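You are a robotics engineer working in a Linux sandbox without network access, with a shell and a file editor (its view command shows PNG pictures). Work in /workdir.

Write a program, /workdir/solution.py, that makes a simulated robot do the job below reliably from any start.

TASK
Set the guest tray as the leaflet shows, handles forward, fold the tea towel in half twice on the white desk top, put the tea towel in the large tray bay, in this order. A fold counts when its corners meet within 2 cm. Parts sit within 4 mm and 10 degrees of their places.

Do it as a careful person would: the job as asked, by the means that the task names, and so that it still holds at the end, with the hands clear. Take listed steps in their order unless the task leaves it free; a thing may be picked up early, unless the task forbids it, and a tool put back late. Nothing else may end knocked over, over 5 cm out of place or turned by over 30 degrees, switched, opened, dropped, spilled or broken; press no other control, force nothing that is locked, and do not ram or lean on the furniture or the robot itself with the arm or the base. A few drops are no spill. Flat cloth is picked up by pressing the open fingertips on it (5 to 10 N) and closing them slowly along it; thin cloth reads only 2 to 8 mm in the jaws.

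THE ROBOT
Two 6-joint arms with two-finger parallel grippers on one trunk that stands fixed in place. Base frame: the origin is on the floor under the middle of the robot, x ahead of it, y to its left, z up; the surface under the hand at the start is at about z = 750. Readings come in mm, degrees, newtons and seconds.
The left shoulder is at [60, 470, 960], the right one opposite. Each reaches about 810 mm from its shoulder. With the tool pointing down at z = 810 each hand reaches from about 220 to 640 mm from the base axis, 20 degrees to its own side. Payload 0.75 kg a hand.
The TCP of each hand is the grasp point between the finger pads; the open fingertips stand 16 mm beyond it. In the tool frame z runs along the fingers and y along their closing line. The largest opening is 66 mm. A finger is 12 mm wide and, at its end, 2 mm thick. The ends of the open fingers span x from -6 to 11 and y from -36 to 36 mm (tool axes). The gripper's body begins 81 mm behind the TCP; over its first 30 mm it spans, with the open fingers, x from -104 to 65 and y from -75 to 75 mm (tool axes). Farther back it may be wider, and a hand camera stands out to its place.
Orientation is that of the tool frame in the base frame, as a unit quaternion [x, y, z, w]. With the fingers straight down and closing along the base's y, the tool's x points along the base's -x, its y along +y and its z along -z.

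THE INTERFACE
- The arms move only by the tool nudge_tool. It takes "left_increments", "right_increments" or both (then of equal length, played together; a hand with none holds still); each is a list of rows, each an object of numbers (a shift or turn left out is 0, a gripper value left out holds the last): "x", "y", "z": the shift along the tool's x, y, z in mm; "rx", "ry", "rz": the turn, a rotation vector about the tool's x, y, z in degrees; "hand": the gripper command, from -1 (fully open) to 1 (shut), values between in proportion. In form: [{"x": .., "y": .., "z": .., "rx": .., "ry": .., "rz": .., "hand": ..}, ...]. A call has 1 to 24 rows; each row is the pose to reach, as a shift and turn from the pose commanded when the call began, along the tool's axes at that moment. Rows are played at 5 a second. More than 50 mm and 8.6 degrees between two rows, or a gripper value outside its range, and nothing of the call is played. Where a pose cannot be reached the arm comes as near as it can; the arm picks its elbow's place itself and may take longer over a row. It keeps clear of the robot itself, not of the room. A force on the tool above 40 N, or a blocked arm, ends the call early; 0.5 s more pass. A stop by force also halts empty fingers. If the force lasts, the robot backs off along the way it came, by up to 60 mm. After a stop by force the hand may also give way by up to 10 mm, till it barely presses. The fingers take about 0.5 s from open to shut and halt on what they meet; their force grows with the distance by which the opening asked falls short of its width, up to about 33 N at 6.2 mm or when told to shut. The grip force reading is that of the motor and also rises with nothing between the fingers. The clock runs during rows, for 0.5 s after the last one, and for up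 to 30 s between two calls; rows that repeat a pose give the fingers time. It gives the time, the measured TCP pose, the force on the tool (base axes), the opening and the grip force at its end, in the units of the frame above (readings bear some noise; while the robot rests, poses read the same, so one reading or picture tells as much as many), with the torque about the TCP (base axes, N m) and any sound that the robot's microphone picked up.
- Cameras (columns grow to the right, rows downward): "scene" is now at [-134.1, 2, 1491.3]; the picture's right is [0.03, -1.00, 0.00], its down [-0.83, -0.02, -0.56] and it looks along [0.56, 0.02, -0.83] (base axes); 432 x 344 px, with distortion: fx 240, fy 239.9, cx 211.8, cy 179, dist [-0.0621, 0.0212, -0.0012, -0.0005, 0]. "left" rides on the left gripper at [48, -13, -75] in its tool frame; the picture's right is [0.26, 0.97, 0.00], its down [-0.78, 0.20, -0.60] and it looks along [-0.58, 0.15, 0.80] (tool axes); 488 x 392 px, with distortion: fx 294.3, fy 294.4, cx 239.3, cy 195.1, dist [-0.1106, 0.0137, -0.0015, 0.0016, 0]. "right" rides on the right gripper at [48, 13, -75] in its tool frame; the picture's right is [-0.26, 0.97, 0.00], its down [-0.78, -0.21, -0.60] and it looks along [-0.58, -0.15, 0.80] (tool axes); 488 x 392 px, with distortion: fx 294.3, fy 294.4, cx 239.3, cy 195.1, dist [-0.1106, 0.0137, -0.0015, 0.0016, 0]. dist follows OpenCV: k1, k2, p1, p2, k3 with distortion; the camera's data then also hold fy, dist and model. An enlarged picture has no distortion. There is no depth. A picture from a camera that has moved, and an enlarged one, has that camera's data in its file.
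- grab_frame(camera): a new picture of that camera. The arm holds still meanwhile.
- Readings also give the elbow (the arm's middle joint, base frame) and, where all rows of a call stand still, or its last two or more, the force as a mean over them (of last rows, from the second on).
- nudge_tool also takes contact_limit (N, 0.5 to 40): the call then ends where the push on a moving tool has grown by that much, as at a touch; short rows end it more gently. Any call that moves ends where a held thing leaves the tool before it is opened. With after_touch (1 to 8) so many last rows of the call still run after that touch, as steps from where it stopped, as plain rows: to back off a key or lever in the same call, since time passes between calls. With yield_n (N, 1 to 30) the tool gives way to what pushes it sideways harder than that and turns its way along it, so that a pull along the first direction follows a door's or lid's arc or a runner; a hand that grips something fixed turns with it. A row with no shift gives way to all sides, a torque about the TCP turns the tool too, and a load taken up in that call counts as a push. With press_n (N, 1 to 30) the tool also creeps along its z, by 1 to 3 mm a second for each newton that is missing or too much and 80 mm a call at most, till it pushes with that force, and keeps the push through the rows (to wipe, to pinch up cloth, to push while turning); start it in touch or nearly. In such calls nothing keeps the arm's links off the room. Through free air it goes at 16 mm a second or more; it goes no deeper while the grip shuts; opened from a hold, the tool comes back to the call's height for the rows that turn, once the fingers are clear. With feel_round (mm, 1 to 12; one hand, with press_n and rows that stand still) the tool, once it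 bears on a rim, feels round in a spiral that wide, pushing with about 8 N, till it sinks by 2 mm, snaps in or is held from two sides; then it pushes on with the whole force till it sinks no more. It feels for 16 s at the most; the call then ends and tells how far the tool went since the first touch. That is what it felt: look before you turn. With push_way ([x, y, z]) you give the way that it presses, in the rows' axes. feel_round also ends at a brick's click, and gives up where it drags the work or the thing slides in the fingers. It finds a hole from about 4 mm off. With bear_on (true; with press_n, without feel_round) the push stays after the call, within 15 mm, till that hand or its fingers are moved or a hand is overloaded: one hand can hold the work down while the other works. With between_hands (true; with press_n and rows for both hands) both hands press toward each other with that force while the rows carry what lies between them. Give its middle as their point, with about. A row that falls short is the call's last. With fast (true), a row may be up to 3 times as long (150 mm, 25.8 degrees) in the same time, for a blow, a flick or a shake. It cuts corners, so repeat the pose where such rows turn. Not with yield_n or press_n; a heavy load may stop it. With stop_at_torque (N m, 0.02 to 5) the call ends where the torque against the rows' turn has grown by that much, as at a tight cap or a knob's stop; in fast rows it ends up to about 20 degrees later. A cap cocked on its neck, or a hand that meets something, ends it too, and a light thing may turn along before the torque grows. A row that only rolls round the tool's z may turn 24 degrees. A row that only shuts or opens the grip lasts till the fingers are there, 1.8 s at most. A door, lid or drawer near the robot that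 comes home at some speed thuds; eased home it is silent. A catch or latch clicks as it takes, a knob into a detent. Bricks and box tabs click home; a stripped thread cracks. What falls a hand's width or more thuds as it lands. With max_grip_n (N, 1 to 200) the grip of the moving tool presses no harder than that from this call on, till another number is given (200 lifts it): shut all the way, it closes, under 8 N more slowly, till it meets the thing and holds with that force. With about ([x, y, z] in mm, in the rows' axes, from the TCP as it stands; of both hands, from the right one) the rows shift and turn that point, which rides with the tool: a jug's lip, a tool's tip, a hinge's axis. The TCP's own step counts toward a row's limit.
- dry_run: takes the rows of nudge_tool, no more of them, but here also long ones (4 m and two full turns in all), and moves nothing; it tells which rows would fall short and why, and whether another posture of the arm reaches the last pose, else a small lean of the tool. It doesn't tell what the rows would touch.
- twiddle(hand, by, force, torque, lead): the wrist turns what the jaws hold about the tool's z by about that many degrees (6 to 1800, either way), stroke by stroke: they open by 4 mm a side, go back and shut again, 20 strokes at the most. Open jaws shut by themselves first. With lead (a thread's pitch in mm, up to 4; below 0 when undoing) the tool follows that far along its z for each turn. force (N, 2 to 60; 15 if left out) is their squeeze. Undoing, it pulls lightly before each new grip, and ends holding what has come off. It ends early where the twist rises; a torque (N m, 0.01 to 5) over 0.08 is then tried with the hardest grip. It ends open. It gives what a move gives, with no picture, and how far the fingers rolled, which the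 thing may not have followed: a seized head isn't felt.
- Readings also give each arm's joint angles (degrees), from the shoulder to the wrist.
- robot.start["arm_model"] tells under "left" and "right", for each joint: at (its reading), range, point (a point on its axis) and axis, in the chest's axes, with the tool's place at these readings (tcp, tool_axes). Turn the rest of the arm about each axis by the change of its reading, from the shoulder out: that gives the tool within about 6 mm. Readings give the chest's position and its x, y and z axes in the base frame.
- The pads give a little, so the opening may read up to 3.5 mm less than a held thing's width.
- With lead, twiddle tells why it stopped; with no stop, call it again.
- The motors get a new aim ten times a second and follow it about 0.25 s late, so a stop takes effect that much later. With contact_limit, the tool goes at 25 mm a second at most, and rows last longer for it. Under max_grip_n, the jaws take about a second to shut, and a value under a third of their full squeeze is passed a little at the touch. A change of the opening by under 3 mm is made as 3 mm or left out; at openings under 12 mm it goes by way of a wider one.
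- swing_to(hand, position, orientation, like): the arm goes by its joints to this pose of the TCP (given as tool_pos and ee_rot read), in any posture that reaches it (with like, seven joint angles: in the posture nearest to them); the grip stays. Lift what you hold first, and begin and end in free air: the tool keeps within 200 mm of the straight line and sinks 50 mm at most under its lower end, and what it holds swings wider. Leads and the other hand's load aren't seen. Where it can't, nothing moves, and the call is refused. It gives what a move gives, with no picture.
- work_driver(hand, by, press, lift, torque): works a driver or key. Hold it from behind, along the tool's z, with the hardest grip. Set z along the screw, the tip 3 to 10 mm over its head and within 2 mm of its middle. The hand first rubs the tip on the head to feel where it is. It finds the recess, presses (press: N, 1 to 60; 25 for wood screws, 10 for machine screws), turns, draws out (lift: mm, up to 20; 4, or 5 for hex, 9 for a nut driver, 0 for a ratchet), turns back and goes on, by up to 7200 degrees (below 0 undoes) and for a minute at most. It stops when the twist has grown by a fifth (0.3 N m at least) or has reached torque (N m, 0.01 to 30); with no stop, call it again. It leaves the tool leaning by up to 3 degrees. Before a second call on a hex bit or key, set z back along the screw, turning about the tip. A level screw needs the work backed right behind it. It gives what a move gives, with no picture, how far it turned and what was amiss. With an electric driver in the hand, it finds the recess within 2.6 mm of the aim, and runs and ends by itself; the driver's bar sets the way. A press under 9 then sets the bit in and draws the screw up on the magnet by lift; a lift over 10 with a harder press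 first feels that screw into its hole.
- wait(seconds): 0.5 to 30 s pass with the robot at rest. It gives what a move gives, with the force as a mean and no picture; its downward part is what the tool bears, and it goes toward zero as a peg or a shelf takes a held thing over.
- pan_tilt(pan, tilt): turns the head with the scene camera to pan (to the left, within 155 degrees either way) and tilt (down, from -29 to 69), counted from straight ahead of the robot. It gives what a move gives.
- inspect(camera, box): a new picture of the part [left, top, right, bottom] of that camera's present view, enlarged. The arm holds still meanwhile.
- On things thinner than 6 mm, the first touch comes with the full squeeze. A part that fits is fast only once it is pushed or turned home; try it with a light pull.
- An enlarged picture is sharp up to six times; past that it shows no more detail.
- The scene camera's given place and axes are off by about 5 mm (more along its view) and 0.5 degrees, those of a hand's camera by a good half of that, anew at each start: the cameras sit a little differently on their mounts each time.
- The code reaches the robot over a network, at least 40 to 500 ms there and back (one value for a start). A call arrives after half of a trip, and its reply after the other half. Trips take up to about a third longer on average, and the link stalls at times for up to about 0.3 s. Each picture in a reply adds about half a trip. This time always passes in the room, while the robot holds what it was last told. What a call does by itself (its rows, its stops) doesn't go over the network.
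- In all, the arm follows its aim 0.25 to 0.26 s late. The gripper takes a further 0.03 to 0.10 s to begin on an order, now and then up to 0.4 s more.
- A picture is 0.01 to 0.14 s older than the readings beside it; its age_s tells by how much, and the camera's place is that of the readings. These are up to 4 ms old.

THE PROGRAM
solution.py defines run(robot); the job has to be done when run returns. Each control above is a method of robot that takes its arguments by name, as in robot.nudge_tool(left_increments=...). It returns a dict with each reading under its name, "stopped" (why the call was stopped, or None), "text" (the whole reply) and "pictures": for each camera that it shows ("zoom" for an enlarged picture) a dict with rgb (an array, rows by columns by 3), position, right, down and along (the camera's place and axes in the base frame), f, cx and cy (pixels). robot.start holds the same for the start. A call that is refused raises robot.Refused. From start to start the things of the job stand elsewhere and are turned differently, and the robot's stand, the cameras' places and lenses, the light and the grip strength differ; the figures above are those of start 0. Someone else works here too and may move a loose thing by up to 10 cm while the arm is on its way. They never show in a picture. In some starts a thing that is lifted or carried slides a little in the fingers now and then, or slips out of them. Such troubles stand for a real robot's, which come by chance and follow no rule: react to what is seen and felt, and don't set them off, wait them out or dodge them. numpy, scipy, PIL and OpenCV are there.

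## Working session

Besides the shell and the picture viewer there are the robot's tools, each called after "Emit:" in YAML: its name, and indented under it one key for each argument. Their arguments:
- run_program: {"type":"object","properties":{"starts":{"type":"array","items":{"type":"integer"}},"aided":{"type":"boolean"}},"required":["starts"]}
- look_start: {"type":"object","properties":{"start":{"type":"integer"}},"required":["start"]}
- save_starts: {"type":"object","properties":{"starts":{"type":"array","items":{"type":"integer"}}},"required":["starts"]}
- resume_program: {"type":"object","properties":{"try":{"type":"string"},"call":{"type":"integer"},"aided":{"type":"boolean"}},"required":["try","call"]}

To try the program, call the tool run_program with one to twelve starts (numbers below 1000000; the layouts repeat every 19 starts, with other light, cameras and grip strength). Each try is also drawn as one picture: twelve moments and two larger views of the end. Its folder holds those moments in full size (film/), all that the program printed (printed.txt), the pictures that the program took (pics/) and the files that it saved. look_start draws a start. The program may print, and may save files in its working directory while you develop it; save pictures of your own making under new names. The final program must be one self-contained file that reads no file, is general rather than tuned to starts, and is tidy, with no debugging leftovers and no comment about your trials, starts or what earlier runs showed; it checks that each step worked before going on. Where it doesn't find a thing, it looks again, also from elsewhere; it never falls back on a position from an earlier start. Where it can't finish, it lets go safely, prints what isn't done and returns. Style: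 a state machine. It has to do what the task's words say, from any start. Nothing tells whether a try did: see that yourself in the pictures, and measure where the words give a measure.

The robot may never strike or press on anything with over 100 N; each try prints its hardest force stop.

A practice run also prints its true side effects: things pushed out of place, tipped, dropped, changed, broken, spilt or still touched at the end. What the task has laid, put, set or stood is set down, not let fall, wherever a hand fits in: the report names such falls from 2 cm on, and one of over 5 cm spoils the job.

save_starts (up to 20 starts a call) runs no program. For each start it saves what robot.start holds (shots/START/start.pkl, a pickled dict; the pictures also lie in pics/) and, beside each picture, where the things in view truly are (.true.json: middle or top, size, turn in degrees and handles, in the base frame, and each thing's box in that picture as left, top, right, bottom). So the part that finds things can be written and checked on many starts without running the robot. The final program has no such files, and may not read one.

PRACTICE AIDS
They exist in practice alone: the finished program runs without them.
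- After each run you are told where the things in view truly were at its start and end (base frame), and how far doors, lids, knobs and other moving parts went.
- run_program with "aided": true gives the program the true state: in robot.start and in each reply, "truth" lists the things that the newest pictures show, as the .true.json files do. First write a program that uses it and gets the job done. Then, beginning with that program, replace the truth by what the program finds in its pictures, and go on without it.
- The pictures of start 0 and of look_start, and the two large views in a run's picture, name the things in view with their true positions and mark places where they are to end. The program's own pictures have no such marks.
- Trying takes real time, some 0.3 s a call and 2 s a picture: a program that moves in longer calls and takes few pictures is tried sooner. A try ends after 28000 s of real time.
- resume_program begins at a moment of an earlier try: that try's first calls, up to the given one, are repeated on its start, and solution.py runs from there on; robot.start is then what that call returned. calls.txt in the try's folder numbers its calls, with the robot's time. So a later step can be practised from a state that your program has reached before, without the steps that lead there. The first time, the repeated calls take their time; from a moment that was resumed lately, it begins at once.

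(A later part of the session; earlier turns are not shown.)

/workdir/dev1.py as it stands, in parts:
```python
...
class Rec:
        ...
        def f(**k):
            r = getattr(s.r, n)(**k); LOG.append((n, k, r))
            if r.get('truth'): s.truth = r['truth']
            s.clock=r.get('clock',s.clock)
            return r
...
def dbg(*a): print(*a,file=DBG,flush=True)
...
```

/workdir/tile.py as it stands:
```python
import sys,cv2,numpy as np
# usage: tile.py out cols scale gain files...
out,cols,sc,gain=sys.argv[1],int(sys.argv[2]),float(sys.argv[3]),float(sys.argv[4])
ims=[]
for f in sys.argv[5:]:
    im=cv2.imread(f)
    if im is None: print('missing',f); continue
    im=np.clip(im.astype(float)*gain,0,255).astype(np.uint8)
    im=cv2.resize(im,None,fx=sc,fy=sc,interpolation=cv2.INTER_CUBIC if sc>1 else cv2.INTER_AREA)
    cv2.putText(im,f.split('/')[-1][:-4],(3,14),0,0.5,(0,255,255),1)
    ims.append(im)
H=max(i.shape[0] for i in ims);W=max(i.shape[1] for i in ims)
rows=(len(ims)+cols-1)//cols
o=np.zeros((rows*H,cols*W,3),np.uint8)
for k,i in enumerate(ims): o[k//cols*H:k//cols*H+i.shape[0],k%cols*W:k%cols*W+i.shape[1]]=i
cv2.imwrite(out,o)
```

View /workdir/v/a.png

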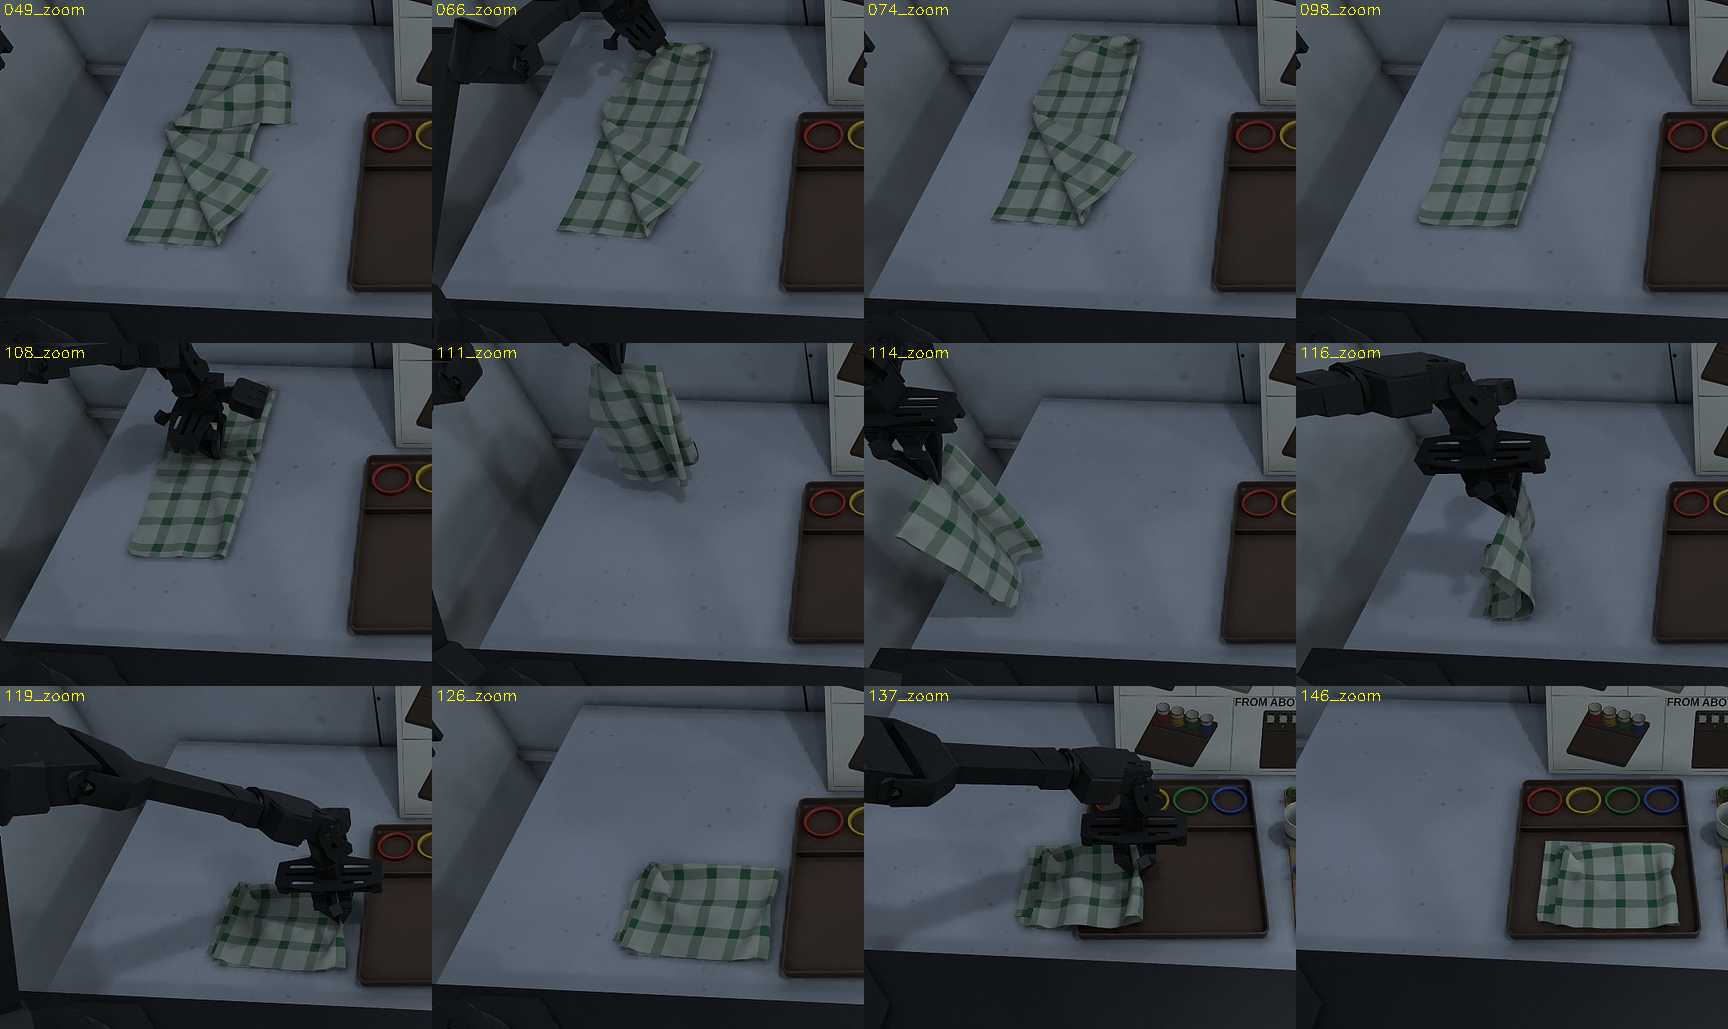

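```bash
cd /workdir/runs/016_start552; grep -v learn dbg.txt | cut -c1-200; cd pics; ls *_left.png | tr '\n' ' '; ls *_zoom.png | tr '\n' ' '
```

```text
  towel begin 21 [[315, 513, 752], [301, 219, 751], [718, 202, 754], [727, 500, 752]] 0.99 762.0 near [ -14. -294.   -1.] far [  -9. -298.    2.]
offset [8.8 4.2 0. ]
VARIANT 165 24 0 0 22 0 44 35 40 0 30 40
    closed 27 g [518.6 222.7 751. ] yaw -2 off [0.2 0.2 1.4] open 1.9
  towel  29 [[317, 507, 752], [304, 210, 751], [715, 194, 754], [725, 491, 752]] 0.98 760.0 near [ -13. -297.   -1.] far [ -10. -297.    2.]
    led [527.2 482.8 758.1] None open 1.9
    led [526.9 512.5 764.6] None open 12.2
    led [528.  514.  796.3] None open 12.2
  towel MID 38 [[314, 507, 752], [470, 331, 751], [540, 324, 754], [729, 485, 752]] 0.51 775.0 near [ 156. -176.   -1.] far [-189. -161.    2.]
   wedge [-1.   0.5 -2. ] 48 0.95091695
   hand [-4. -1. -2.] 48 0.9790906
    closed 47 g [552.1 335.4 751. ] yaw -42 off [1.8 0.5 1.2] open 1.6
  towel  49 [[314, 507, 752], [470, 331, 751], [549, 331, 763], [730, 483, 752]] 0.51 775.0 near [ 156. -176.   -1.] far [-181. -152.   11.]
    led [724.8 477.2 756.4] None open 1.6
  towel  51 [[320, 511, 752], [472, 330, 751], [717, 471, 766], [736, 488, 752]] 0.49 782.0 near [ 152. -181.   -1.] far [-19. -17.  14.]
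    led [742.2 502.  758. ] None open 11.5
    led [745.  502.9 792.6] None open 11.5
  towel FLAP 58 [[323, 511, 752], [475, 331, 751], [743, 488, 754], [739, 491, 752]] 0.5 781.0 near [ 152. -180.   -1.] far [ 4. -3.  2.]
   wedge [-2.5 -2.5  1. ] 116 0.9333594
   hand [-4.  -2.5  1. ] 116 0.9820415
    closed 68 g [474.9 342.6 751. ] yaw 26 off [-1.   3.1  1.5] open 1.9
  towel  70 [[323, 510, 752], [470, 342, 751], [743, 488, 754], [739, 491, 752]] 0.5 781.0 near [ 147. -168.   -1.] far [ 4. -3.  2.]
    led [330.1 509.5 767.3] None open 1.9
  towel  72 [[323, 510, 752], [328, 508, 766], [729, 504, 754], [736, 493, 751]] 0.51 778.0 near [ 5. -2. 14.] far [-7. 11.  3.]
    led [311.6 533.7 765.2] None open 11.8
    led [309.7 533.8 794.1] None open 11.8
  towel FLAP 79 [[323, 510, 751], [324, 516, 757], [729, 504, 755], [736, 494, 751]] 0.52 778.0 near [1. 6. 6.] far [-7. 10.  4.]
    closed 85 g [538.4 432.2 753. ] yaw -92 off [ 3.3 -1.  -0. ] open 2.9
  towel  87 [[338, 506, 751], [340, 512, 757], [721, 498, 754], [723, 487, 751]] 0.48 780.0 near [2. 6. 6.] far [-2. 11.  3.]
    led [539.8 431.5 990.4] None open 2.6
  towel hang 90 [[532, 482, 782], [523, 485, 782], [552, 499, 805], [539, 473, 799]] 0.07 1005.0 near [-9.  3.  0.] far [13. 26.  6.]
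    led [350.4 447.  977.2] None open 2.9
  towel turned 92 [[289, 427, 770], [284, 418, 770], [273, 454, 793], [300, 444, 787]] 0.07 993.0 near [-5. -9.  0.] far [-27.  10.   6.]
    led [357.2 362.7 911.8] None open 2.6
  towel touched 94 [[290, 415, 754], [285, 408, 751], [272, 405, 754], [305, 415, 754]] 0.11 927.0 near [-5. -7. -3.] far [-33. -10.   0.]
    led [366.2 215.5 760.2] None open 2.6
  towel laid 96 [[291, 414, 756], [285, 407, 751], [270, 391, 755], [303, 400, 754]] 0.28 782.0 near [-6. -7. -5.] far [-33.  -9.   1.]
  towel SECOND 102 [[291, 414, 756], [285, 407, 751], [270, 391, 755], [303, 400, 754]] 0.28 782.0 near [-6. -7. -5.] far [-33.  -9.   1.]
    closed 109 g [366.2 215.5 756. ] yaw 4 off [-2.8  3.2 -2.4] open 6.1
  towel held 111 [[292, 405, 756], [285, 399, 751], [271, 383, 755], [304, 391, 754]] 0.27 782.0 near [-7. -6. -5.] far [-33.  -8.   1.]
    led [361.3  84.4 777.6] None open 5.8
  towel half 113 [[284, 264, 756], [277, 257, 751], [263, 241, 755], [296, 250, 754]] 0.26 795.0 near [-7. -7. -5.] far [-33.  -9.   1.]
    led [374.7 -58.1 769.1] None open 5.8
  towel in 115 [[295, 132, 761], [283, 132, 756], [272, 108, 759], [307, 117, 759]] 0.27 785.0 near [-12.   0.  -5.] far [-35.  -9.   0.]
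  towel BAY 121 [[295, 132, 761], [283, 132, 756], [272, 108, 759], [307, 118, 759]] 0.28 783.0 near [-12.   0.  -5.] far [-35. -10.   0.]
000_left.png 009_left.png 011_left.png 014_left.png 016_left.png 019_left.png 021_left.png 024_left.png 035_left.png 040_left.png 045_left.png 052_left.png 060_left.png 065_left.png 070_left.png 076_left.png 086_left.png 090_left.png 095_left.png 106_left.png 119_left.png 122_left.png 134_left.png 143_left.png 004_zoom.png 005_zoom.png 006_zoom.png 026_zoom.png 036_zoom.png 048_zoom.png 061_zoom.png 064_zoom.png 072_zoom.png 087_zoom.png 089_zoom.png 097_zoom.png 107_zoom.png 110_zoom.png 113_zoom.png 115_zoom.png 118_zoom.png 125_zoom.png 135_zoom.png 137_zoom.png 140_zoom.png 147_zoom.png 
```

```bash
cd /workdir/runs/016_start552/pics; python3 ../../../tile.py ../../../v/a.png 4 1.0 1.3 060_left.png 065_left.png 070_left.png 086_left.png 090_left.png 095_left.png 106_left.png 122_left.png 097_zoom.png 110_zoom.png 113_zoom.png 125_zoom.png
```

```text
(no output)
```

View /workdir/v/a.png

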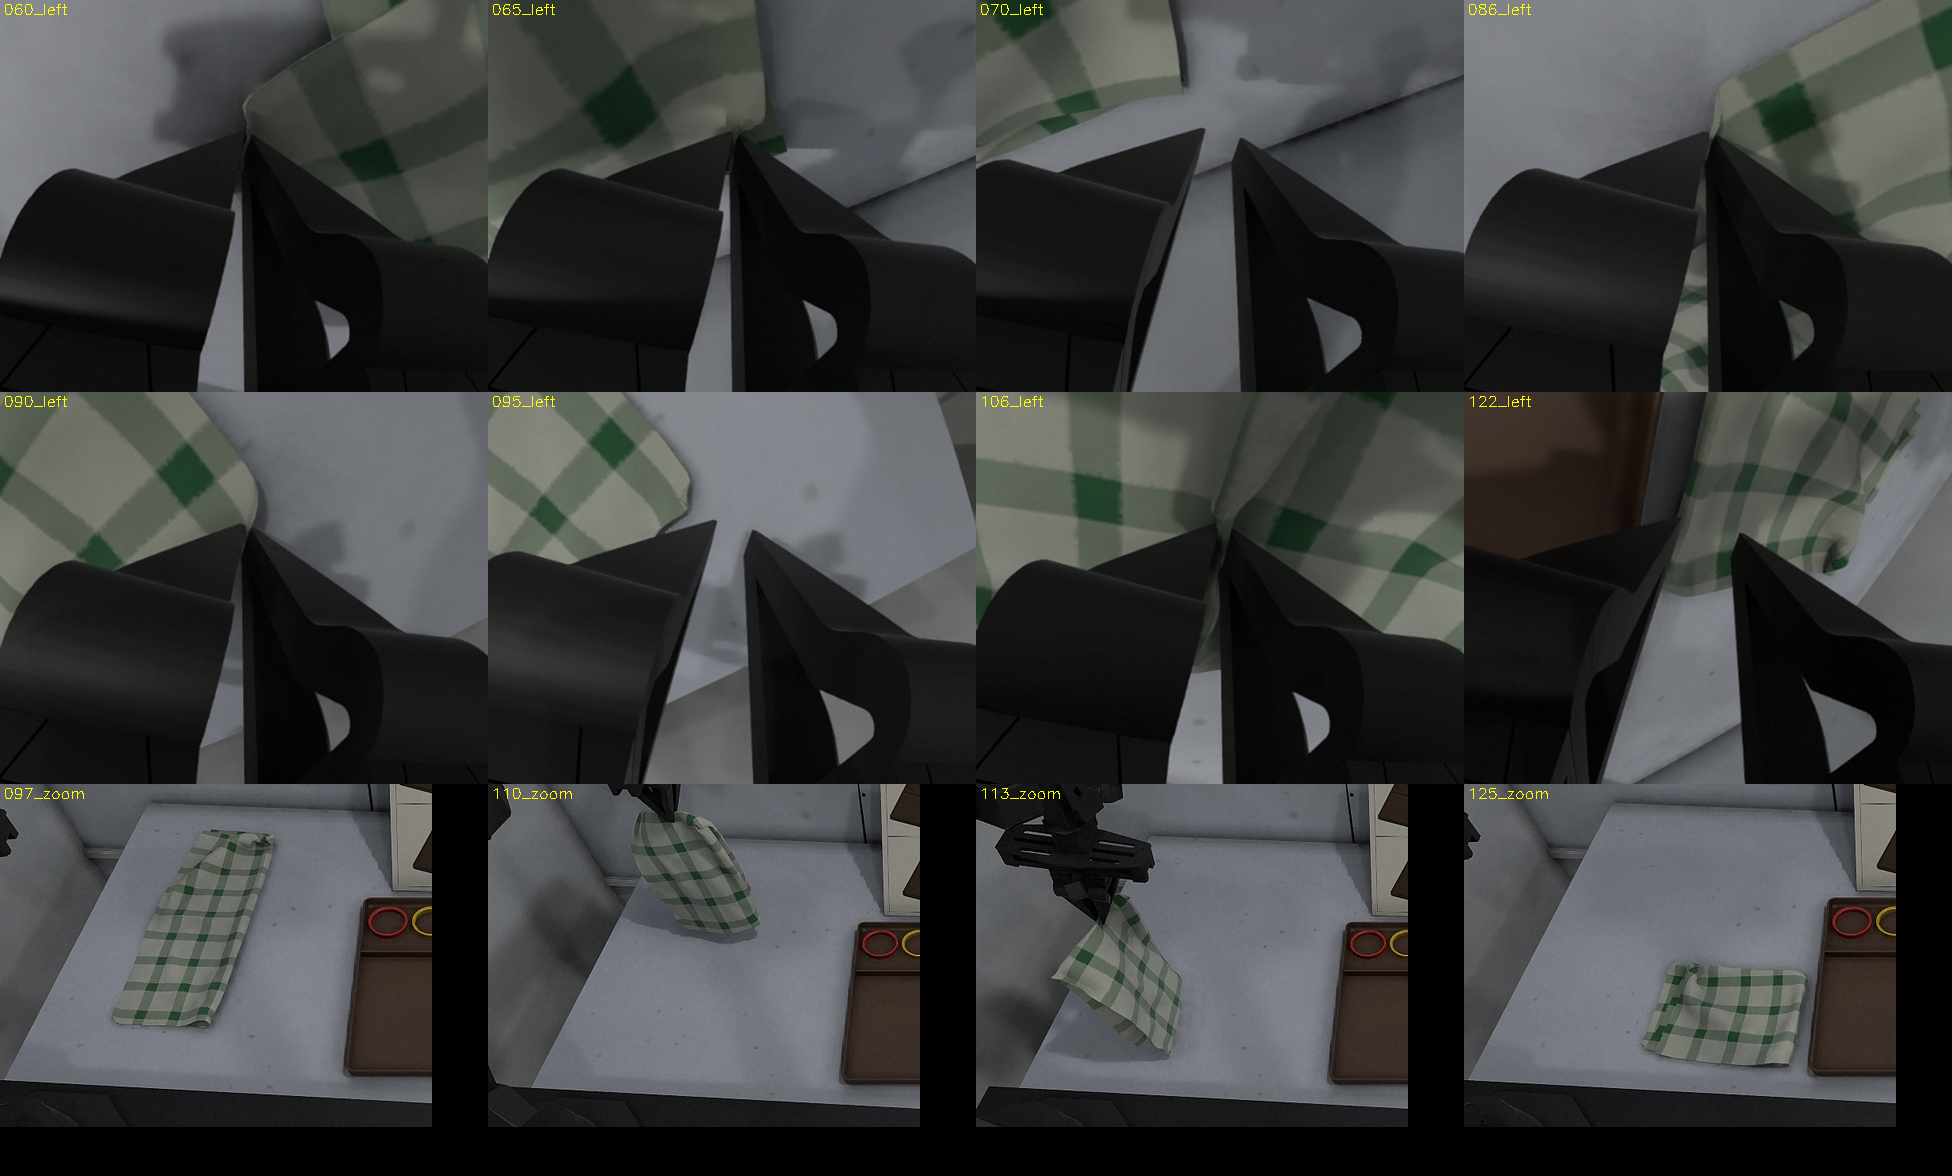

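```bash
cd /workdir; ls runs | tr '\n' ' '; for f in e2 e3 e4 e5 e6 e7 e8; do echo; echo "== $f"; wc -l $f.py; done; sed -n 1,200p e6.py | cut -c1-260 | tail -40
```

```text
002_start0 003_start0 004_start13 005_start13 006_start0 006_start13 006_start6 007_start0 007_start1 007_start2 007_start3 007_start4 007_start5 007_start6 007_start7 007_start8 007_start9 008_start1 008_start2 008_start7 009_start13 009_start17 009_start2 009_start3 009_start4 010_start108 010_start127 010_start32 010_start51 010_start70 010_start89 011_start115 011_start134 011_start153 011_start172 011_start191 011_start20 011_start39 011_start58 011_start77 011_start96 012_start115 012_start134 012_start153 012_start172 012_start191 012_start20 012_start39 012_start58 012_start77 012_start96 013_start115 013_start134 013_start153 013_start20 013_start39 013_start58 013_start77 013_start96 014_start210 014_start229 014_start248 014_start267 014_start286 014_start305 014_start324 014_start343 014_start362 014_start381 014_start400 014_start419 015_start437 015_start439 015_start440 015_start442 015_start444 015_start446 015_start448 015_start449 015_start451 015_start452 015_start453 015_start454 016_start457 016_start476 016_start495 016_start514 016_start533 016_start552 016_start571 016_start590 016_start609 016_start628 016_start647 016_start666 
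== e2
32 e2.py

== e3
26 e3.py

== e4
31 e4.py

== e5
27 e5.py

== e6
15 e6.py

== e7
37 e7.py

== e8
12 e8.py
def main(robot):
    k=layout(robot); C=setup(robot); c=c0=away(C,'begin'); u,v=axes(c); yaw=bearing(u); dbg('VARIANT',k)
    def corner(i,j,first,height,across):
        su=1 if i in(0,1) else -1; sv=1 if i in(1,2) else -1
        c=snap(C); g=c[i]+(14*su*u+18*sv*v if first else 12*unit((c[[1,0,3,2][i] if not across else [3,2,1,0][i]]-c[i])*[1,1,0]))
        h=pinch(C,g,yaw,24,z=DESK+2)
        su=1 if j in(0,1) else -1; sv=1 if j in(1,2) else -1
        carry(C,h,c[j]*[1,1,0]+14*su*u+10*sv*v+UP*(DESK+10),yaw,height); release(C); away(C,'after')
    def mid(height):
        h=pinch(C,(c[2]+c[3])/2-16*u,yaw,24); carry(C,h,(c[0]+c[1])/2*[1,1,0]+8*u+UP*(DESK+10),yaw,height,shots=(.35,.6,1)); release(C); away(C,'after')
    if k==2: corner(1,0,1,90,1); corner(2,3,0,70,1)
    if k==13: corner(2,3,1,90,1); corner(1,0,0,70,1)
    if k==17: mid(130)
    if k==3: mid(45)
    if k==4: corner(2,1,1,100,0); corner(3,0,0,80,0)
```

```bash
cd /workdir; tail -32 e2.py | cut -c1-240; echo ======; tail -30 e3.py | cut -c1-240
```

```text
def towel(r):
    for t in r['truth'] if isinstance(r['truth'],list) else r['truth']['things']:
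        if t['name']=='tea towel': print('  towel',t['own_corners'],t['lies_open'],t['top_z']); return np.array(t['own_corners'])
def settle(A,p,n=2):
    for i in range(n):
        A.go(A.cp+(np.array(p)-A.p))
def pinch(L,g,yaw,lean,h0,N=7):
    z=ori(yaw,lean)[:,2]
    t=np.array([g[0],g[1],750])-16*z
    L.go(t+[0,0,60],yaw,lean,hand=h0); L.go(t+[0,0,18]); settle(L,t+[0,0,10],1); L.rep('over')
    down=list(map(float,L.cR.T@[0,0,-1]))
    r=L.rows([(L.cp,L.cR,h0)]*10,press_n=N,push_way=down); L.rep('pressed')
    L.robot.grab_frame(camera='left')
    r=L.rows([(L.cp,L.cR,h) for h in list(np.linspace(h0,1,10))+[1]*3],press_n=N,push_way=down); L.rep('closed')
    L.robot.grab_frame(camera='left')
    L.cp=L.p+[0,0,-12]
def main(robot):
    L,R=Arm(robot,'left'),Arm(robot,'right')
    C=towel(robot.start)
    R.go([300,-520,1030])
    snap=lambda: towel(robot.inspect(camera='scene',box=[50,105,185,230]))
    far=(C[2]+C[3])/2; near=(C[0]+C[1])/2; u=(far-near); u[2]=0; u/=np.linalg.norm(u); yaw=np.degrees(np.arctan2(u[1],u[0]))
    g=far-u*22
    L.go([500,400,900])
    pinch(L,g,yaw,(25*u[0],25*u[1]),-0.2)
    L.go(L.p+[0,0,50]-u*10,step=10); L.rep('lift'); snap(); robot.grab_frame(camera='left')
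    L.go([*(g-u*110)[:2],900],lean=(10,0),step=15); L.rep(); snap()
    L.go([*(g-u*200)[:2],930],lean=(0,0),step=15); L.rep(); snap()
    L.go([*(g-u*300)[:2],870],lean=(0,0),step=15); L.rep(); snap()
    L.go([*(near+u*20)[:2],785],lean=(0,0),step=15); L.rep(); snap(); robot.grab_frame(camera='left')
    L.go(L.cp,hand=-0.2,hold=3); L.go(L.cp+[0,0,100],step=15); snap(); robot.grab_frame(camera='left')
    L.go([300,600,1030],hand=-1); snap()
======
def sync(A,p):
    R=ori(0); r=A.robot.swing_to(hand=A.side,position=list(map(float,p)),orientation=[0,1,0,0]); A.read(r); A.cp=np.array(p,float); A.cR=R; A.par=np.zeros(3); A.rep('swing')
def main(robot):
    L,R=Arm(robot,'left'),Arm(robot,'right')
    sync(R,[330,-450,1000]); sync(L,[330,450,1000])
    rng=np.random.default_rng(int(robot.start['left_tool_pos'][0]))
    first=abs(robot.start['left_tool_pos'][0]-334.2)<.2
    for A,sg in((R,-1),(L,1)):
        for i in range(7):
            a=np.radians(rng.uniform(0,50)); d=[230,330,430,520,600,640,400][i]; lean=max(0,(d-530)/4)+rng.uniform(0,8)
            if d>590: a=np.radians(rng.uniform(42,50))
            u=np.array([np.cos(a),-sg*np.sin(a)]); p=np.array([*(np.array([60,470*sg])+d*u),870 if d>300 else 900])
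            A.go(p,rng.uniform(-60,60)-sg*np.degrees(a),lean*u)
            for k in range(4):
                v=rng.normal(size=3); v*=22/np.linalg.norm(v)
                A.go(p+v,A.par[0]+rng.choice([-4,4]),lean*u+rng.normal(size=2)*2,step=7,hold=1)
        A.go([330,450*sg,1000],0,(0,0))
    if first:
        for A,p in ((L,[400,120,950]),(R,[400,-120,950])):
            A.go([600,330*np.sign(p[1]),930],0,(30,0)) if A is R else A.go([420,420,900])
            A.go([450,-450,880],0,(10,0)) if A is R else None
            for h in(-1,-.75,-.5,0,.5):
                A.go(A.cp,hand=h,hold=3); robot.grab_frame(camera=A.side); robot.inspect(camera=A.side,box=[110,60,380,240])
            A.go([330,450*np.sign(p[1]),1000],0,(0,0),hand=-1)
        for yaw,lean in((0,(0,0)),(90,(0,0)),(160,(0,0)),(-90,(0,0)),(90,(0,50)),(0,(0,50))):
            R.go([400,-100,1000],yaw,lean); robot.inspect(camera='scene',box=[170,20,320,150])
```

```bash
cd /workdir; for s in 2 13 17 3 4; do echo $s $(ls runs/009_start$s/pics/*zoom.png | xargs -n1 basename | tr '\n' ' '); grep towel runs/009_start$s/printed.txt runs/009_start$s/dbg.txt 2>/dev/null| cut -d: -f2- | cut -c1-120; done; ls runs/008_start1/pics/*zoom.png
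```

```text
2 003_zoom.png 004_zoom.png 005_zoom.png 029_zoom.png 030_zoom.png 043_zoom.png 046_zoom.png 054_zoom.png 055_zoom.png 069_zoom.png 072_zoom.png 081_zoom.png
  towel start [[313, 558, 752], [311, 263, 751], [728, 264, 754], [725, 561, 752]] 0.99 762.0 {}
  towel begin [[313, 558, 752], [311, 263, 751], [728, 264, 754], [725, 561, 752]] 0.99 762.0 {}
  towel  [[313, 558, 752], [311, 263, 751], [728, 264, 754], [725, 561, 752]] 0.99 762.0 {}
  towel  [[311, 600, 752], [309, 414, 833], [668, 241, 751], [721, 535, 752]] 0.83 850.0 {}
  towel  [[312, 609, 752], [316, 542, 754], [609, 269, 754], [720, 531, 752]] 0.67 772.0 {}
  towel after [[313, 609, 752], [316, 548, 757], [609, 269, 754], [720, 531, 752]] 0.67 771.0 {}
  towel  [[313, 609, 752], [316, 548, 757], [609, 269, 754], [720, 531, 752]] 0.67 771.0 {}
  towel  [[314, 608, 752], [320, 545, 754], [615, 261, 754], [721, 529, 752]] 0.68 772.0 {}
  towel  [[314, 608, 752], [320, 545, 754], [615, 261, 754], [721, 529, 752]] 0.68 772.0 {}
  towel after [[314, 608, 752], [320, 545, 754], [615, 261, 754], [721, 529, 752]] 0.68 772.0 {}
13 003_zoom.png 004_zoom.png 005_zoom.png 029_zoom.png 030_zoom.png 044_zoom.png 047_zoom.png 055_zoom.png 056_zoom.png 068_zoom.png 072_zoom.png 079_zoom.png
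  towel start [[302, 592, 752], [281, 298, 751], [697, 271, 754], [713, 568, 752]] 0.99 762.0 {}
  towel begin [[302, 592, 752], [281, 298, 751], [697, 271, 754], [713, 568, 752]] 0.99 762.0 {}
  towel  [[302, 592, 752], [281, 298, 751], [697, 271, 754], [713, 568, 752]] 0.99 762.0 {}
  towel  [[308, 579, 752], [320, 281, 751], [690, 410, 817], [723, 580, 752]] 0.82 827.0 {}
  towel  [[310, 577, 752], [395, 308, 751], [710, 541, 761], [725, 586, 752]] 0.62 773.0 {}
  towel after [[310, 577, 752], [395, 308, 751], [711, 551, 768], [725, 586, 752]] 0.62 773.0 {}
  towel  [[310, 577, 752], [395, 308, 751], [711, 551, 768], [725, 586, 752]] 0.62 773.0 {}
  towel  [[308, 572, 752], [353, 441, 819], [713, 545, 765], [724, 586, 752]] 0.53 825.0 {}
  towel  [[314, 611, 752], [312, 564, 759], [701, 585, 757], [724, 577, 752]] 0.52 769.0 {}
  towel after [[314, 611, 752], [308, 563, 762], [701, 585, 757], [724, 576, 752]] 0.52 765.0 {}
17 004_zoom.png 005_zoom.png 006_zoom.png 031_zoom.png
  towel start [[296, 602, 752], [284, 307, 751], [701, 294, 754], [708, 591, 752]] 0.99 762.0 {}
  towel begin [[296, 602, 752], [284, 307, 751], [701, 294, 754], [708, 591, 752]] 0.99 762.0 {}
3 003_zoom.png 004_zoom.png 005_zoom.png 030_zoom.png 044_zoom.png 048_zoom.png 052_zoom.png 060_zoom.png
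  towel start [[327, 587, 752], [270, 297, 751], [680, 222, 754], [732, 515, 752]] 0.99 762.0 {}
  towel begin [[327, 587, 752], [270, 297, 751], [680, 222, 754], [732, 515, 752]] 0.99 762.0 {}
  towel  [[334, 587, 752], [281, 293, 751], [667, 312, 754], [695, 441, 752]] 0.82 785.0 {}
  towel  [[334, 587, 752], [281, 293, 751], [524, 357, 766], [551, 434, 764]] 0.55 809.0 {}
  towel  [[329, 588, 752], [275, 294, 751], [399, 369, 755], [432, 454, 754]] 0.43 773.0 {}
  towel after [[329, 588, 752], [275, 294, 751], [396, 363, 756], [433, 454, 754]] 0.43 773.0 {}
4 002_zoom.png 004_zoom.png 005_zoom.png 029_zoom.png 030_zoom.png 045_zoom.png 049_zoom.png 057_zoom.png 058_zoom.png 071_zoom.png 075_zoom.png 082_zoom.png
  towel start [[328, 583, 752], [271, 293, 751], [681, 217, 754], [733, 509, 752]] 0.99 762.0 {}
  towel begin [[328, 583, 752], [271, 293, 751], [681, 217, 754], [733, 509, 752]] 0.99 762.0 {}
  towel  [[328, 583, 752], [271, 293, 751], [681, 217, 754], [733, 509, 752]] 0.99 762.0 {}
  towel  [[338, 577, 752], [279, 285, 751], [482, 255, 836], [675, 385, 752]] 0.71 848.0 {}
  towel  [[340, 579, 752], [245, 298, 751], [291, 289, 756], [537, 312, 752]] 0.54 770.0 {}
  towel after [[340, 579, 752], [245, 298, 751], [280, 285, 770], [537, 312, 752]] 0.54 773.0 {}
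  towel  [[340, 579, 752], [245, 298, 751], [280, 285, 770], [537, 312, 752]] 0.54 773.0 {}
  towel  [[340, 579, 752], [245, 298, 751], [280, 281, 768], [537, 304, 752]] 0.55 773.0 {}
  towel  [[340, 579, 752], [245, 298, 751], [280, 281, 768], [537, 304, 752]] 0.55 773.0 {}
  towel after [[340, 579, 752], [246, 298, 751], [280, 281, 768], [537, 304, 752]] 0.55 773.0 {}
runs/008_start1/pics/004_zoom.png
runs/008_start1/pics/005_zoom.png
runs/008_start1/pics/006_zoom.png
runs/008_start1/pics/007_zoom.png
runs/008_start1/pics/027_zoom.png
runs/008_start1/pics/041_zoom.png
runs/008_start1/pics/046_zoom.png
runs/008_start1/pics/059_zoom.png
runs/008_start1/pics/064_zoom.png
runs/008_start1/pics/078_zoom.png
runs/008_start1/pics/083_zoom.png
```

```bash
cd /workdir/runs; python3 ../tile.py ../v/a.png 5 0.85 1.3 009_start2/pics/{043,054}_zoom.png 009_start13/pics/{044,055,079}_zoom.png 009_start3/pics/{030,044,048,052,060}_zoom.png 009_start4/pics/{045,057}_zoom.png 008_start1/pics/{046,064,083}_zoom.png
```

```text
(no output)
```

View /workdir/v/a.png

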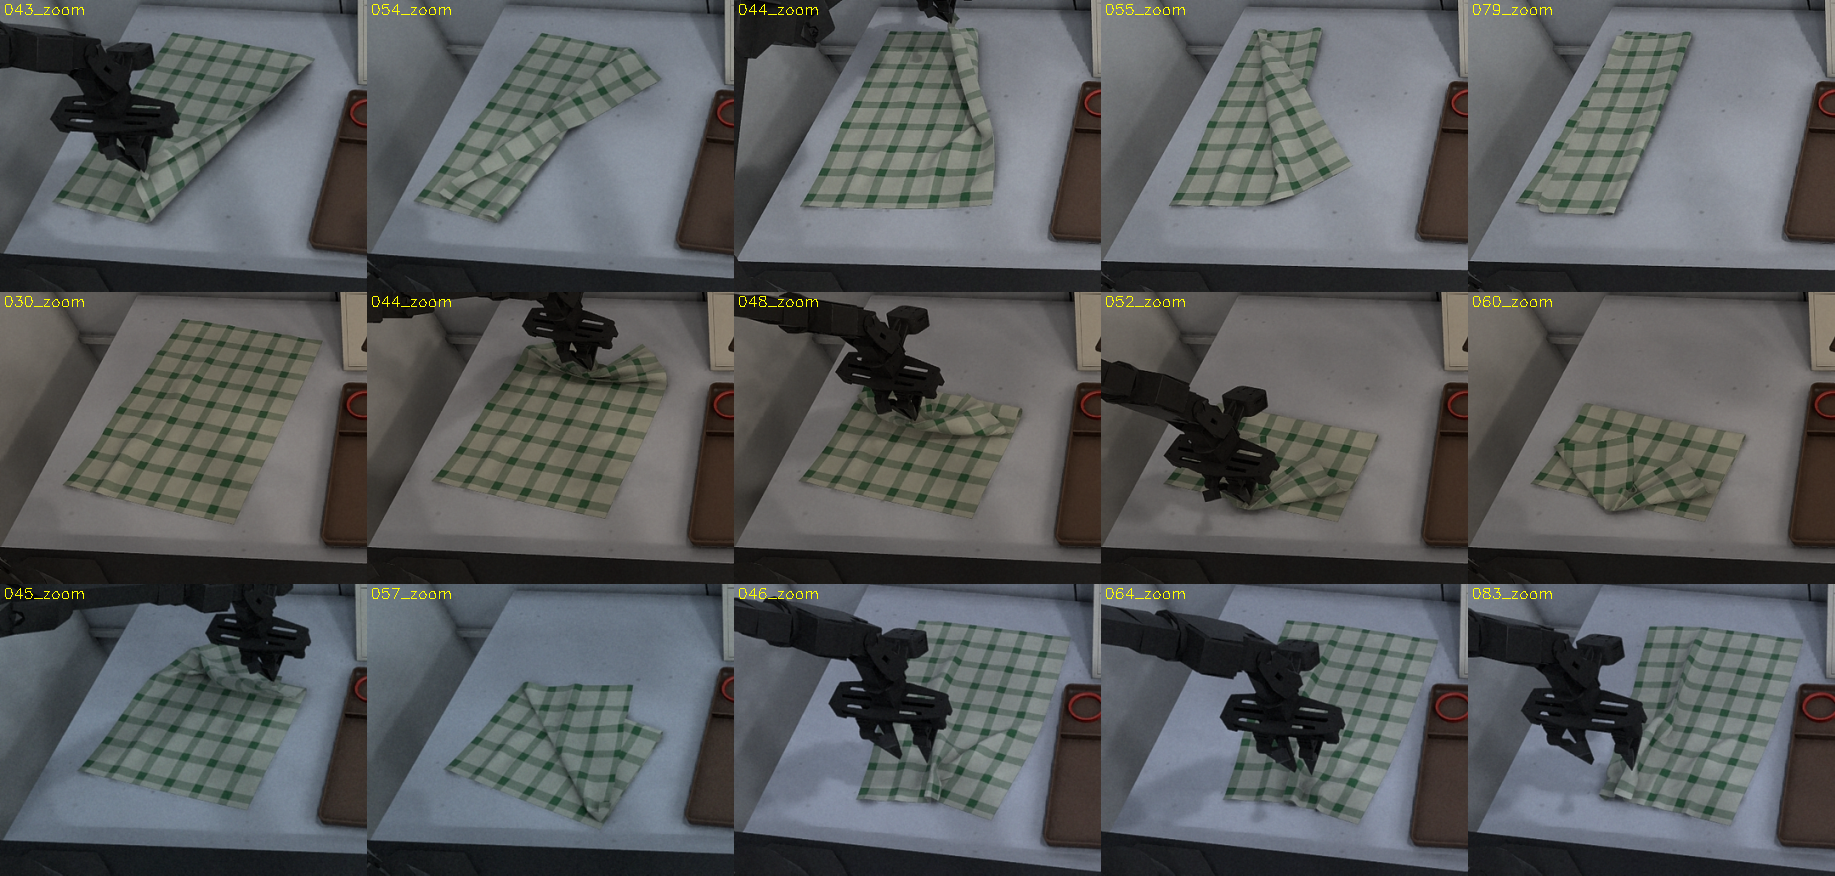

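```bash
cd /workdir; cat > cmp3.py <<'E'
import sys,re,glob,numpy as np,ast
for run in sys.argv[1:]:
  for d in sorted(glob.glob(f'runs/{run}_*'),key=lambda s:int(s.split('start')[1])):
    out=[d[5:]]; c0=None
    try: lines=open(d+'/dbg.txt').readlines()
    except: continue
    for l in lines:
        if l.startswith('VARIANT'): out.append(l[8:].strip()[:28]+' |')
        m=re.match(r'  towel (\w*) (\d+) (\[\[.*\]\]) (\S+) (\S+)',l)
        if m:
            c=np.array(ast.literal_eval(m[3]),float); u=c[3]-c[0]; u[2]=0; u/=np.linalg.norm(u); v=np.array([-u[1],u[0],0]); f=lambda w:'(%d,%d)'%(w@u,w@v)
            if m[1]=='MID': out.append('near'+f(c[1]-c[0])+' far'+f(c[2]-c[3])); mid=c; n=0
            if m[1]=='FLAP': out.append('N'+f(c[1]-c[0]) if np.linalg.norm(c[1]-c[0])<120 else 'F'+f(c[2]-c[3])+'drag%d'%np.linalg.norm(c[3]-mid[3]))
    print(*out)
E
python3 cmp3.py 012 013 014 015 016; cat e8.py e9.py | cut -c1-250
```

```text
012_start20 0 90 24 20 |
012_start39 0 120 24 20 |
012_start58 0 150 24 20 |
012_start77 0 175 24 20 |
012_start96 0 120 50 44 |
012_start115 0 150 50 44 |
012_start134 1 130 24 20 |
012_start153 1 170 24 20 |
012_start172 1 210 24 20 |
012_start191 1 170 50 44 |
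013_start20 100 80 0 30 150 72 | near(110,-181) far(-156,-195) F(-3,-18)drag15 N(13,-11)
013_start39 100 100 1 44 150 72 | near(107,-181) far(-159,-198) F(1,-14)drag13 N(10,-8)
013_start58 100 120 0 60 150 72 | near(106,-185) far(-161,-189) F(-12,-20)drag12 N(11,-18)
013_start77 120 80 1 30 200 72 | near(130,-193) far(-161,-193) F(4,-10)drag15 N(9,-8)
013_start96 120 100 0 44 200 72 | near(123,-189) far(-159,-191) F(-158,-194)drag2 N(8,-18)
013_start115 120 120 1 60 200 72 | near(125,-193) far(-164,-195) F(4,-5)drag13 N(8,-12)
013_start134 140 100 0 44 180 30 | near(150,-190) far(-157,-180) F(7,-2)drag4 N(18,-3)
013_start153 140 100 1 44 110 72 | near(145,-193) far(-176,-189)
014_start210 0 1 22 30 0 22 44 0 | near(132,-182) far(-162,-191) F(-45,-62)drag35 N(10,-10)
014_start229 0 1 22 30 2 22 60 0 | near(121,-182) far(-163,-179) F(-57,-28)drag46 N(45,-55)
014_start248 0 1 18 24 0 18 60 30 | near(126,-178) far(-170,-176) F(-32,-1)drag30 N(50,-48)
014_start267 0 1 18 24 2 18 44 30 | near(131,-188) far(-164,-193) F(-42,-42)drag42 N(49,-55)
014_start286 0 1 28 40 0 28 60 0 | near(126,-178) far(-168,-181) F(-89,-39)drag38 N(49,-65)
014_start305 0 1 28 40 2 28 30 0 | near(139,-193) far(-163,-191)
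014_start324 8 1 22 30 0 22 60 30 | near(130,-175) far(-167,-176) F(-78,-38)drag31 N(48,-41)
014_start343 8 1 22 30 2 22 44 0 | near(125,-172) far(-168,-178) F(-60,-57)drag38 N(23,-18)
014_start362 0 0 13 30 1 8 60 0 | near(142,-193) far(-164,-192)
014_start381 8 0 13 30 1 8 44 30 | near(127,-173) far(-166,-178)
014_start400 0 0 13 30 2 12 60 0 | near(129,-187) far(-164,-190) F(-22,-17)drag23 N(12,-23)
014_start419 8 0 10 24 1 5 60 0 | near(123,-175) far(-167,-171)
015_start437 0 3 140 -12 0 24 4 24 45 | near(138,-201) far(-169,-187) F(-162,-194)drag0 N(4,-22)
015_start439 100 3 140 -22 0 26 0 32 45 | near(139,-206) far(-155,-206) F(-13,-14)drag39 N(8,-20)
015_start440 100 3 140 -12 1 26 4 24 45 | near(135,-160) far(-173,-137) F(-25,-34)drag39 N(8,-4)
015_start442 0 3 150 -22 1 24 2 24 45 | near(151,-191) far(-164,-209) F(0,-17)drag7 N(6,-5)
015_start444 0 3 140 -18 1 24 4 32 45 | near(142,-184) far(-145,-176) F(-14,0)drag40 N(-3,-6)
015_start446 0 5 150 -18 1 22 0 44 20 | near(135,-190) far(-141,-180) F(-138,-167)drag1 N(-2,-13)
015_start448 0 2 130 -12 1 24 8 44 45 | near(144,-193) far(-147,-195) F(-9,7)drag35 N(3,-15)
015_start449 60 3 130 -12 0 24 0 44 45 | near(136,-199) far(-152,-194) F(-15,-6)drag39 N(9,-14)
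015_start451 60 5 140 -15 1 24 2 32 45 | near(145,-165) far(-166,-158) F(-16,-53)drag46 N(4,-5)
015_start452 0 5 150 -12 0 22 4 32 20 | near(142,-199) far(-162,-198) F(-2,-14)drag31 N(6,-5)
015_start453 60 3 130 -18 1 24 0 24 20 | near(140,-172) far(-162,-161) F(-19,-48)drag46 N(5,-11)
015_start454 60 2 140 -18 0 24 2 32 45 | near(139,-205) far(-164,-194) F(-11,-10)drag42 N(1,-15)
016_start457 150 24 0 0 8 0 44 0 110 5 36 | near(144,-178) far(-169,-176) F(-4,-6)drag41 N(1,0)
016_start476 165 24 0 0 8 0 44 35 110 5 3 | near(167,-147) far(-173,-130) F(-24,-14)drag39 N(3,10)
016_start495 150 24 0 0 8 1 32 0 110 12 4 | near(152,-165) far(-164,-150) F(-25,-34)drag44 F(-25,-36)drag44 N(-2,0) N(-3,0)
016_start514 165 24 0 0 8 1 32 35 110 12  | near(162,-179) far(-174,-178) F(-8,-5)drag40 F(-5,-3)drag40 N(6,1) N(5,3)
016_start533 150 24 0 0 22 0 44 0 40 0 30 | near(158,-174) far(-148,-147) F(-24,-41)drag37 N(-4,-1)
016_start552 165 24 0 0 22 0 44 35 40 0 3 | near(165,-167) far(-180,-170) F(4,-2)drag11 N(0,6)
016_start571 150 22 1 35 9 0 56 0 110 5 3 | near(161,-171) far(-150,-140) F(-22,-37)drag49 N(-6,-13)
016_start590 165 22 1 35 9 0 56 35 110 5  | near(170,-171) far(-178,-173) F(-13,-29)drag55 N(3,-5)
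016_start609 150 17 0 0 8 0 32 0 40 5 36  | near(151,-166) far(-160,-149) F(-26,-18)drag42 N(-5,4)
016_start628 165 17 0 0 8 1 44 20 80 5 50 | near(170,-172) far(-172,-172) F(-7,-19)drag33 F(-5,-19)drag33 N(4,-1) N(5,-1)
016_start647 150 22 1 0 8 0 44 20 110 15  | near(147,-179) far(-171,-176) F(-9,-7)drag40 N(0,0)
016_start666 150 24 0 30 9 0 44 0 110 5 3 | near(151,-173) far(-169,-174) F(-3,-16)drag45 N(6,0)
def main(robot):
    k=(NUMBER-1)//19-1; C,c=begin(robot); L=C.arms['left']
    way,H,w,hl=[(0,90,24,20),(0,120,24,20),(0,150,24,20),(0,175,24,20),(0,120,50,44),(0,150,50,44),(1,130,24,20),(1,170,24,20),(1,210,24,20),(1,170,50,44)][k]
    dbg('VARIANT',way,H,w,hl); u,v=axes(c)
    a,b,out=((c[1]+c[2])/2,(c[0]+c[3])/2,v) if way==0 else ((c[0]+c[1])/2,(c[2]+c[3])/2,u)
    held=pinch(C,a+(hl-w/2)*out,bearing(out)+(90 if way else -90),w,toward=bearing(u)); snap(C)
    g=held[0]; t=b*FLAT-hl/2*out+UP*(DESK+6)
    path=spline([g+(t-g)*s+UP*H*h for s,h in ((0,0),(.25,.57),(.5,1),(.75,.6),(1,0))])
    for s in (.25,.5,.75,1):
        lead(C,held,lambda x:path(s-.25+.25*x),held[1]); snap(C)
    C.photo(L); L.jaws(12,24,24); L.line(raised(L.tool(),30),8); C.photo(L); c=away(C,'AFTER')
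    dbg('RESULT',way,H,w,*([c[1]-c[0],c[2]-c[3]] if way==0 else [c[0]-c[3],c[1]-c[2]]))
def main(robot):
    k=(NUMBER-1)//19-1; C,c=begin(robot); L=C.arms['left']
    H,FH,rel,w,H2,side=[(100,80,0,30,150,72),(100,100,1,44,150,72),(100,120,0,60,150,72),(120,80,1,30,200,72),(120,100,0,44,200,72),(120,120,1,60,200,72),(140,100,0,44,180,30),(140,100,1,44,110,72)][k]
    dbg('VARIANT',H,FH,rel,w,H2,side); c=fold1(C,c,H,FH,rel)
    N,F=(c[0]+c[1])/2*FLAT,(c[2]+c[3])/2*FLAT; u=unit(F-N); v=np.cross(UP,u); yaw=bearing(u)
    held=pinch(C,N+(w/2-3)*u-side*v,yaw-90,w,z=DESK+3,toward=yaw); snap(C)
    straight(C,held,held[0]+10*UP,held[1]); straight(C,held,held[0]+(260-held[0][0])*u,held[1]); c=snap(C)
    t=(c[2]+c[3])/2*FLAT-side*v-w/3*u+UP*(DESK+9); path=arch(held[0],t,H2)
    for s in (.25,.5,.75,1): lead(C,held,part(path,s-.25,s),held[1]); snap(C)
    let_go(C,held,u,0,w); c=away(C,'SECOND'); dbg('spread',c[:,:2]-c[:,:2].mean(0))
```

```bash
cd /workdir/runs; python3 - <<'E'
import pickle,glob,re,cv2,numpy as np,sys
def pics(d,tag):
    LOG=pickle.load(open(d+'/log.pkl','rb')); out=[]
    for l in open(d+'/dbg.txt'):
        m=re.match(r'  towel (\w*) (\d+) ',l)
        if m and m[1] in tag: out.append(LOG[int(m[2])][2]['pictures']['zoom']['rgb'])
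    return out
rows=[]
for d in ['013_start20','013_start39','013_start58','013_start77','013_start115','013_start134','016_start495','016_start533','016_start647']:
    p=pics(d,('MID','FLAP')); p=[p[0],p[-1]]
    p=[np.clip(x[15:270,90:330].astype(float)*130/np.median(x),0,255).astype(np.uint8) for x in p]
    im=np.vstack(p)[:,:,::-1].copy(); cv2.putText(im,d,(3,14),0,0.5,(0,255,255),1); rows.append(im)
cv2.imwrite('../v/a.png',np.hstack(rows))
E
```

```text
(no output)
```

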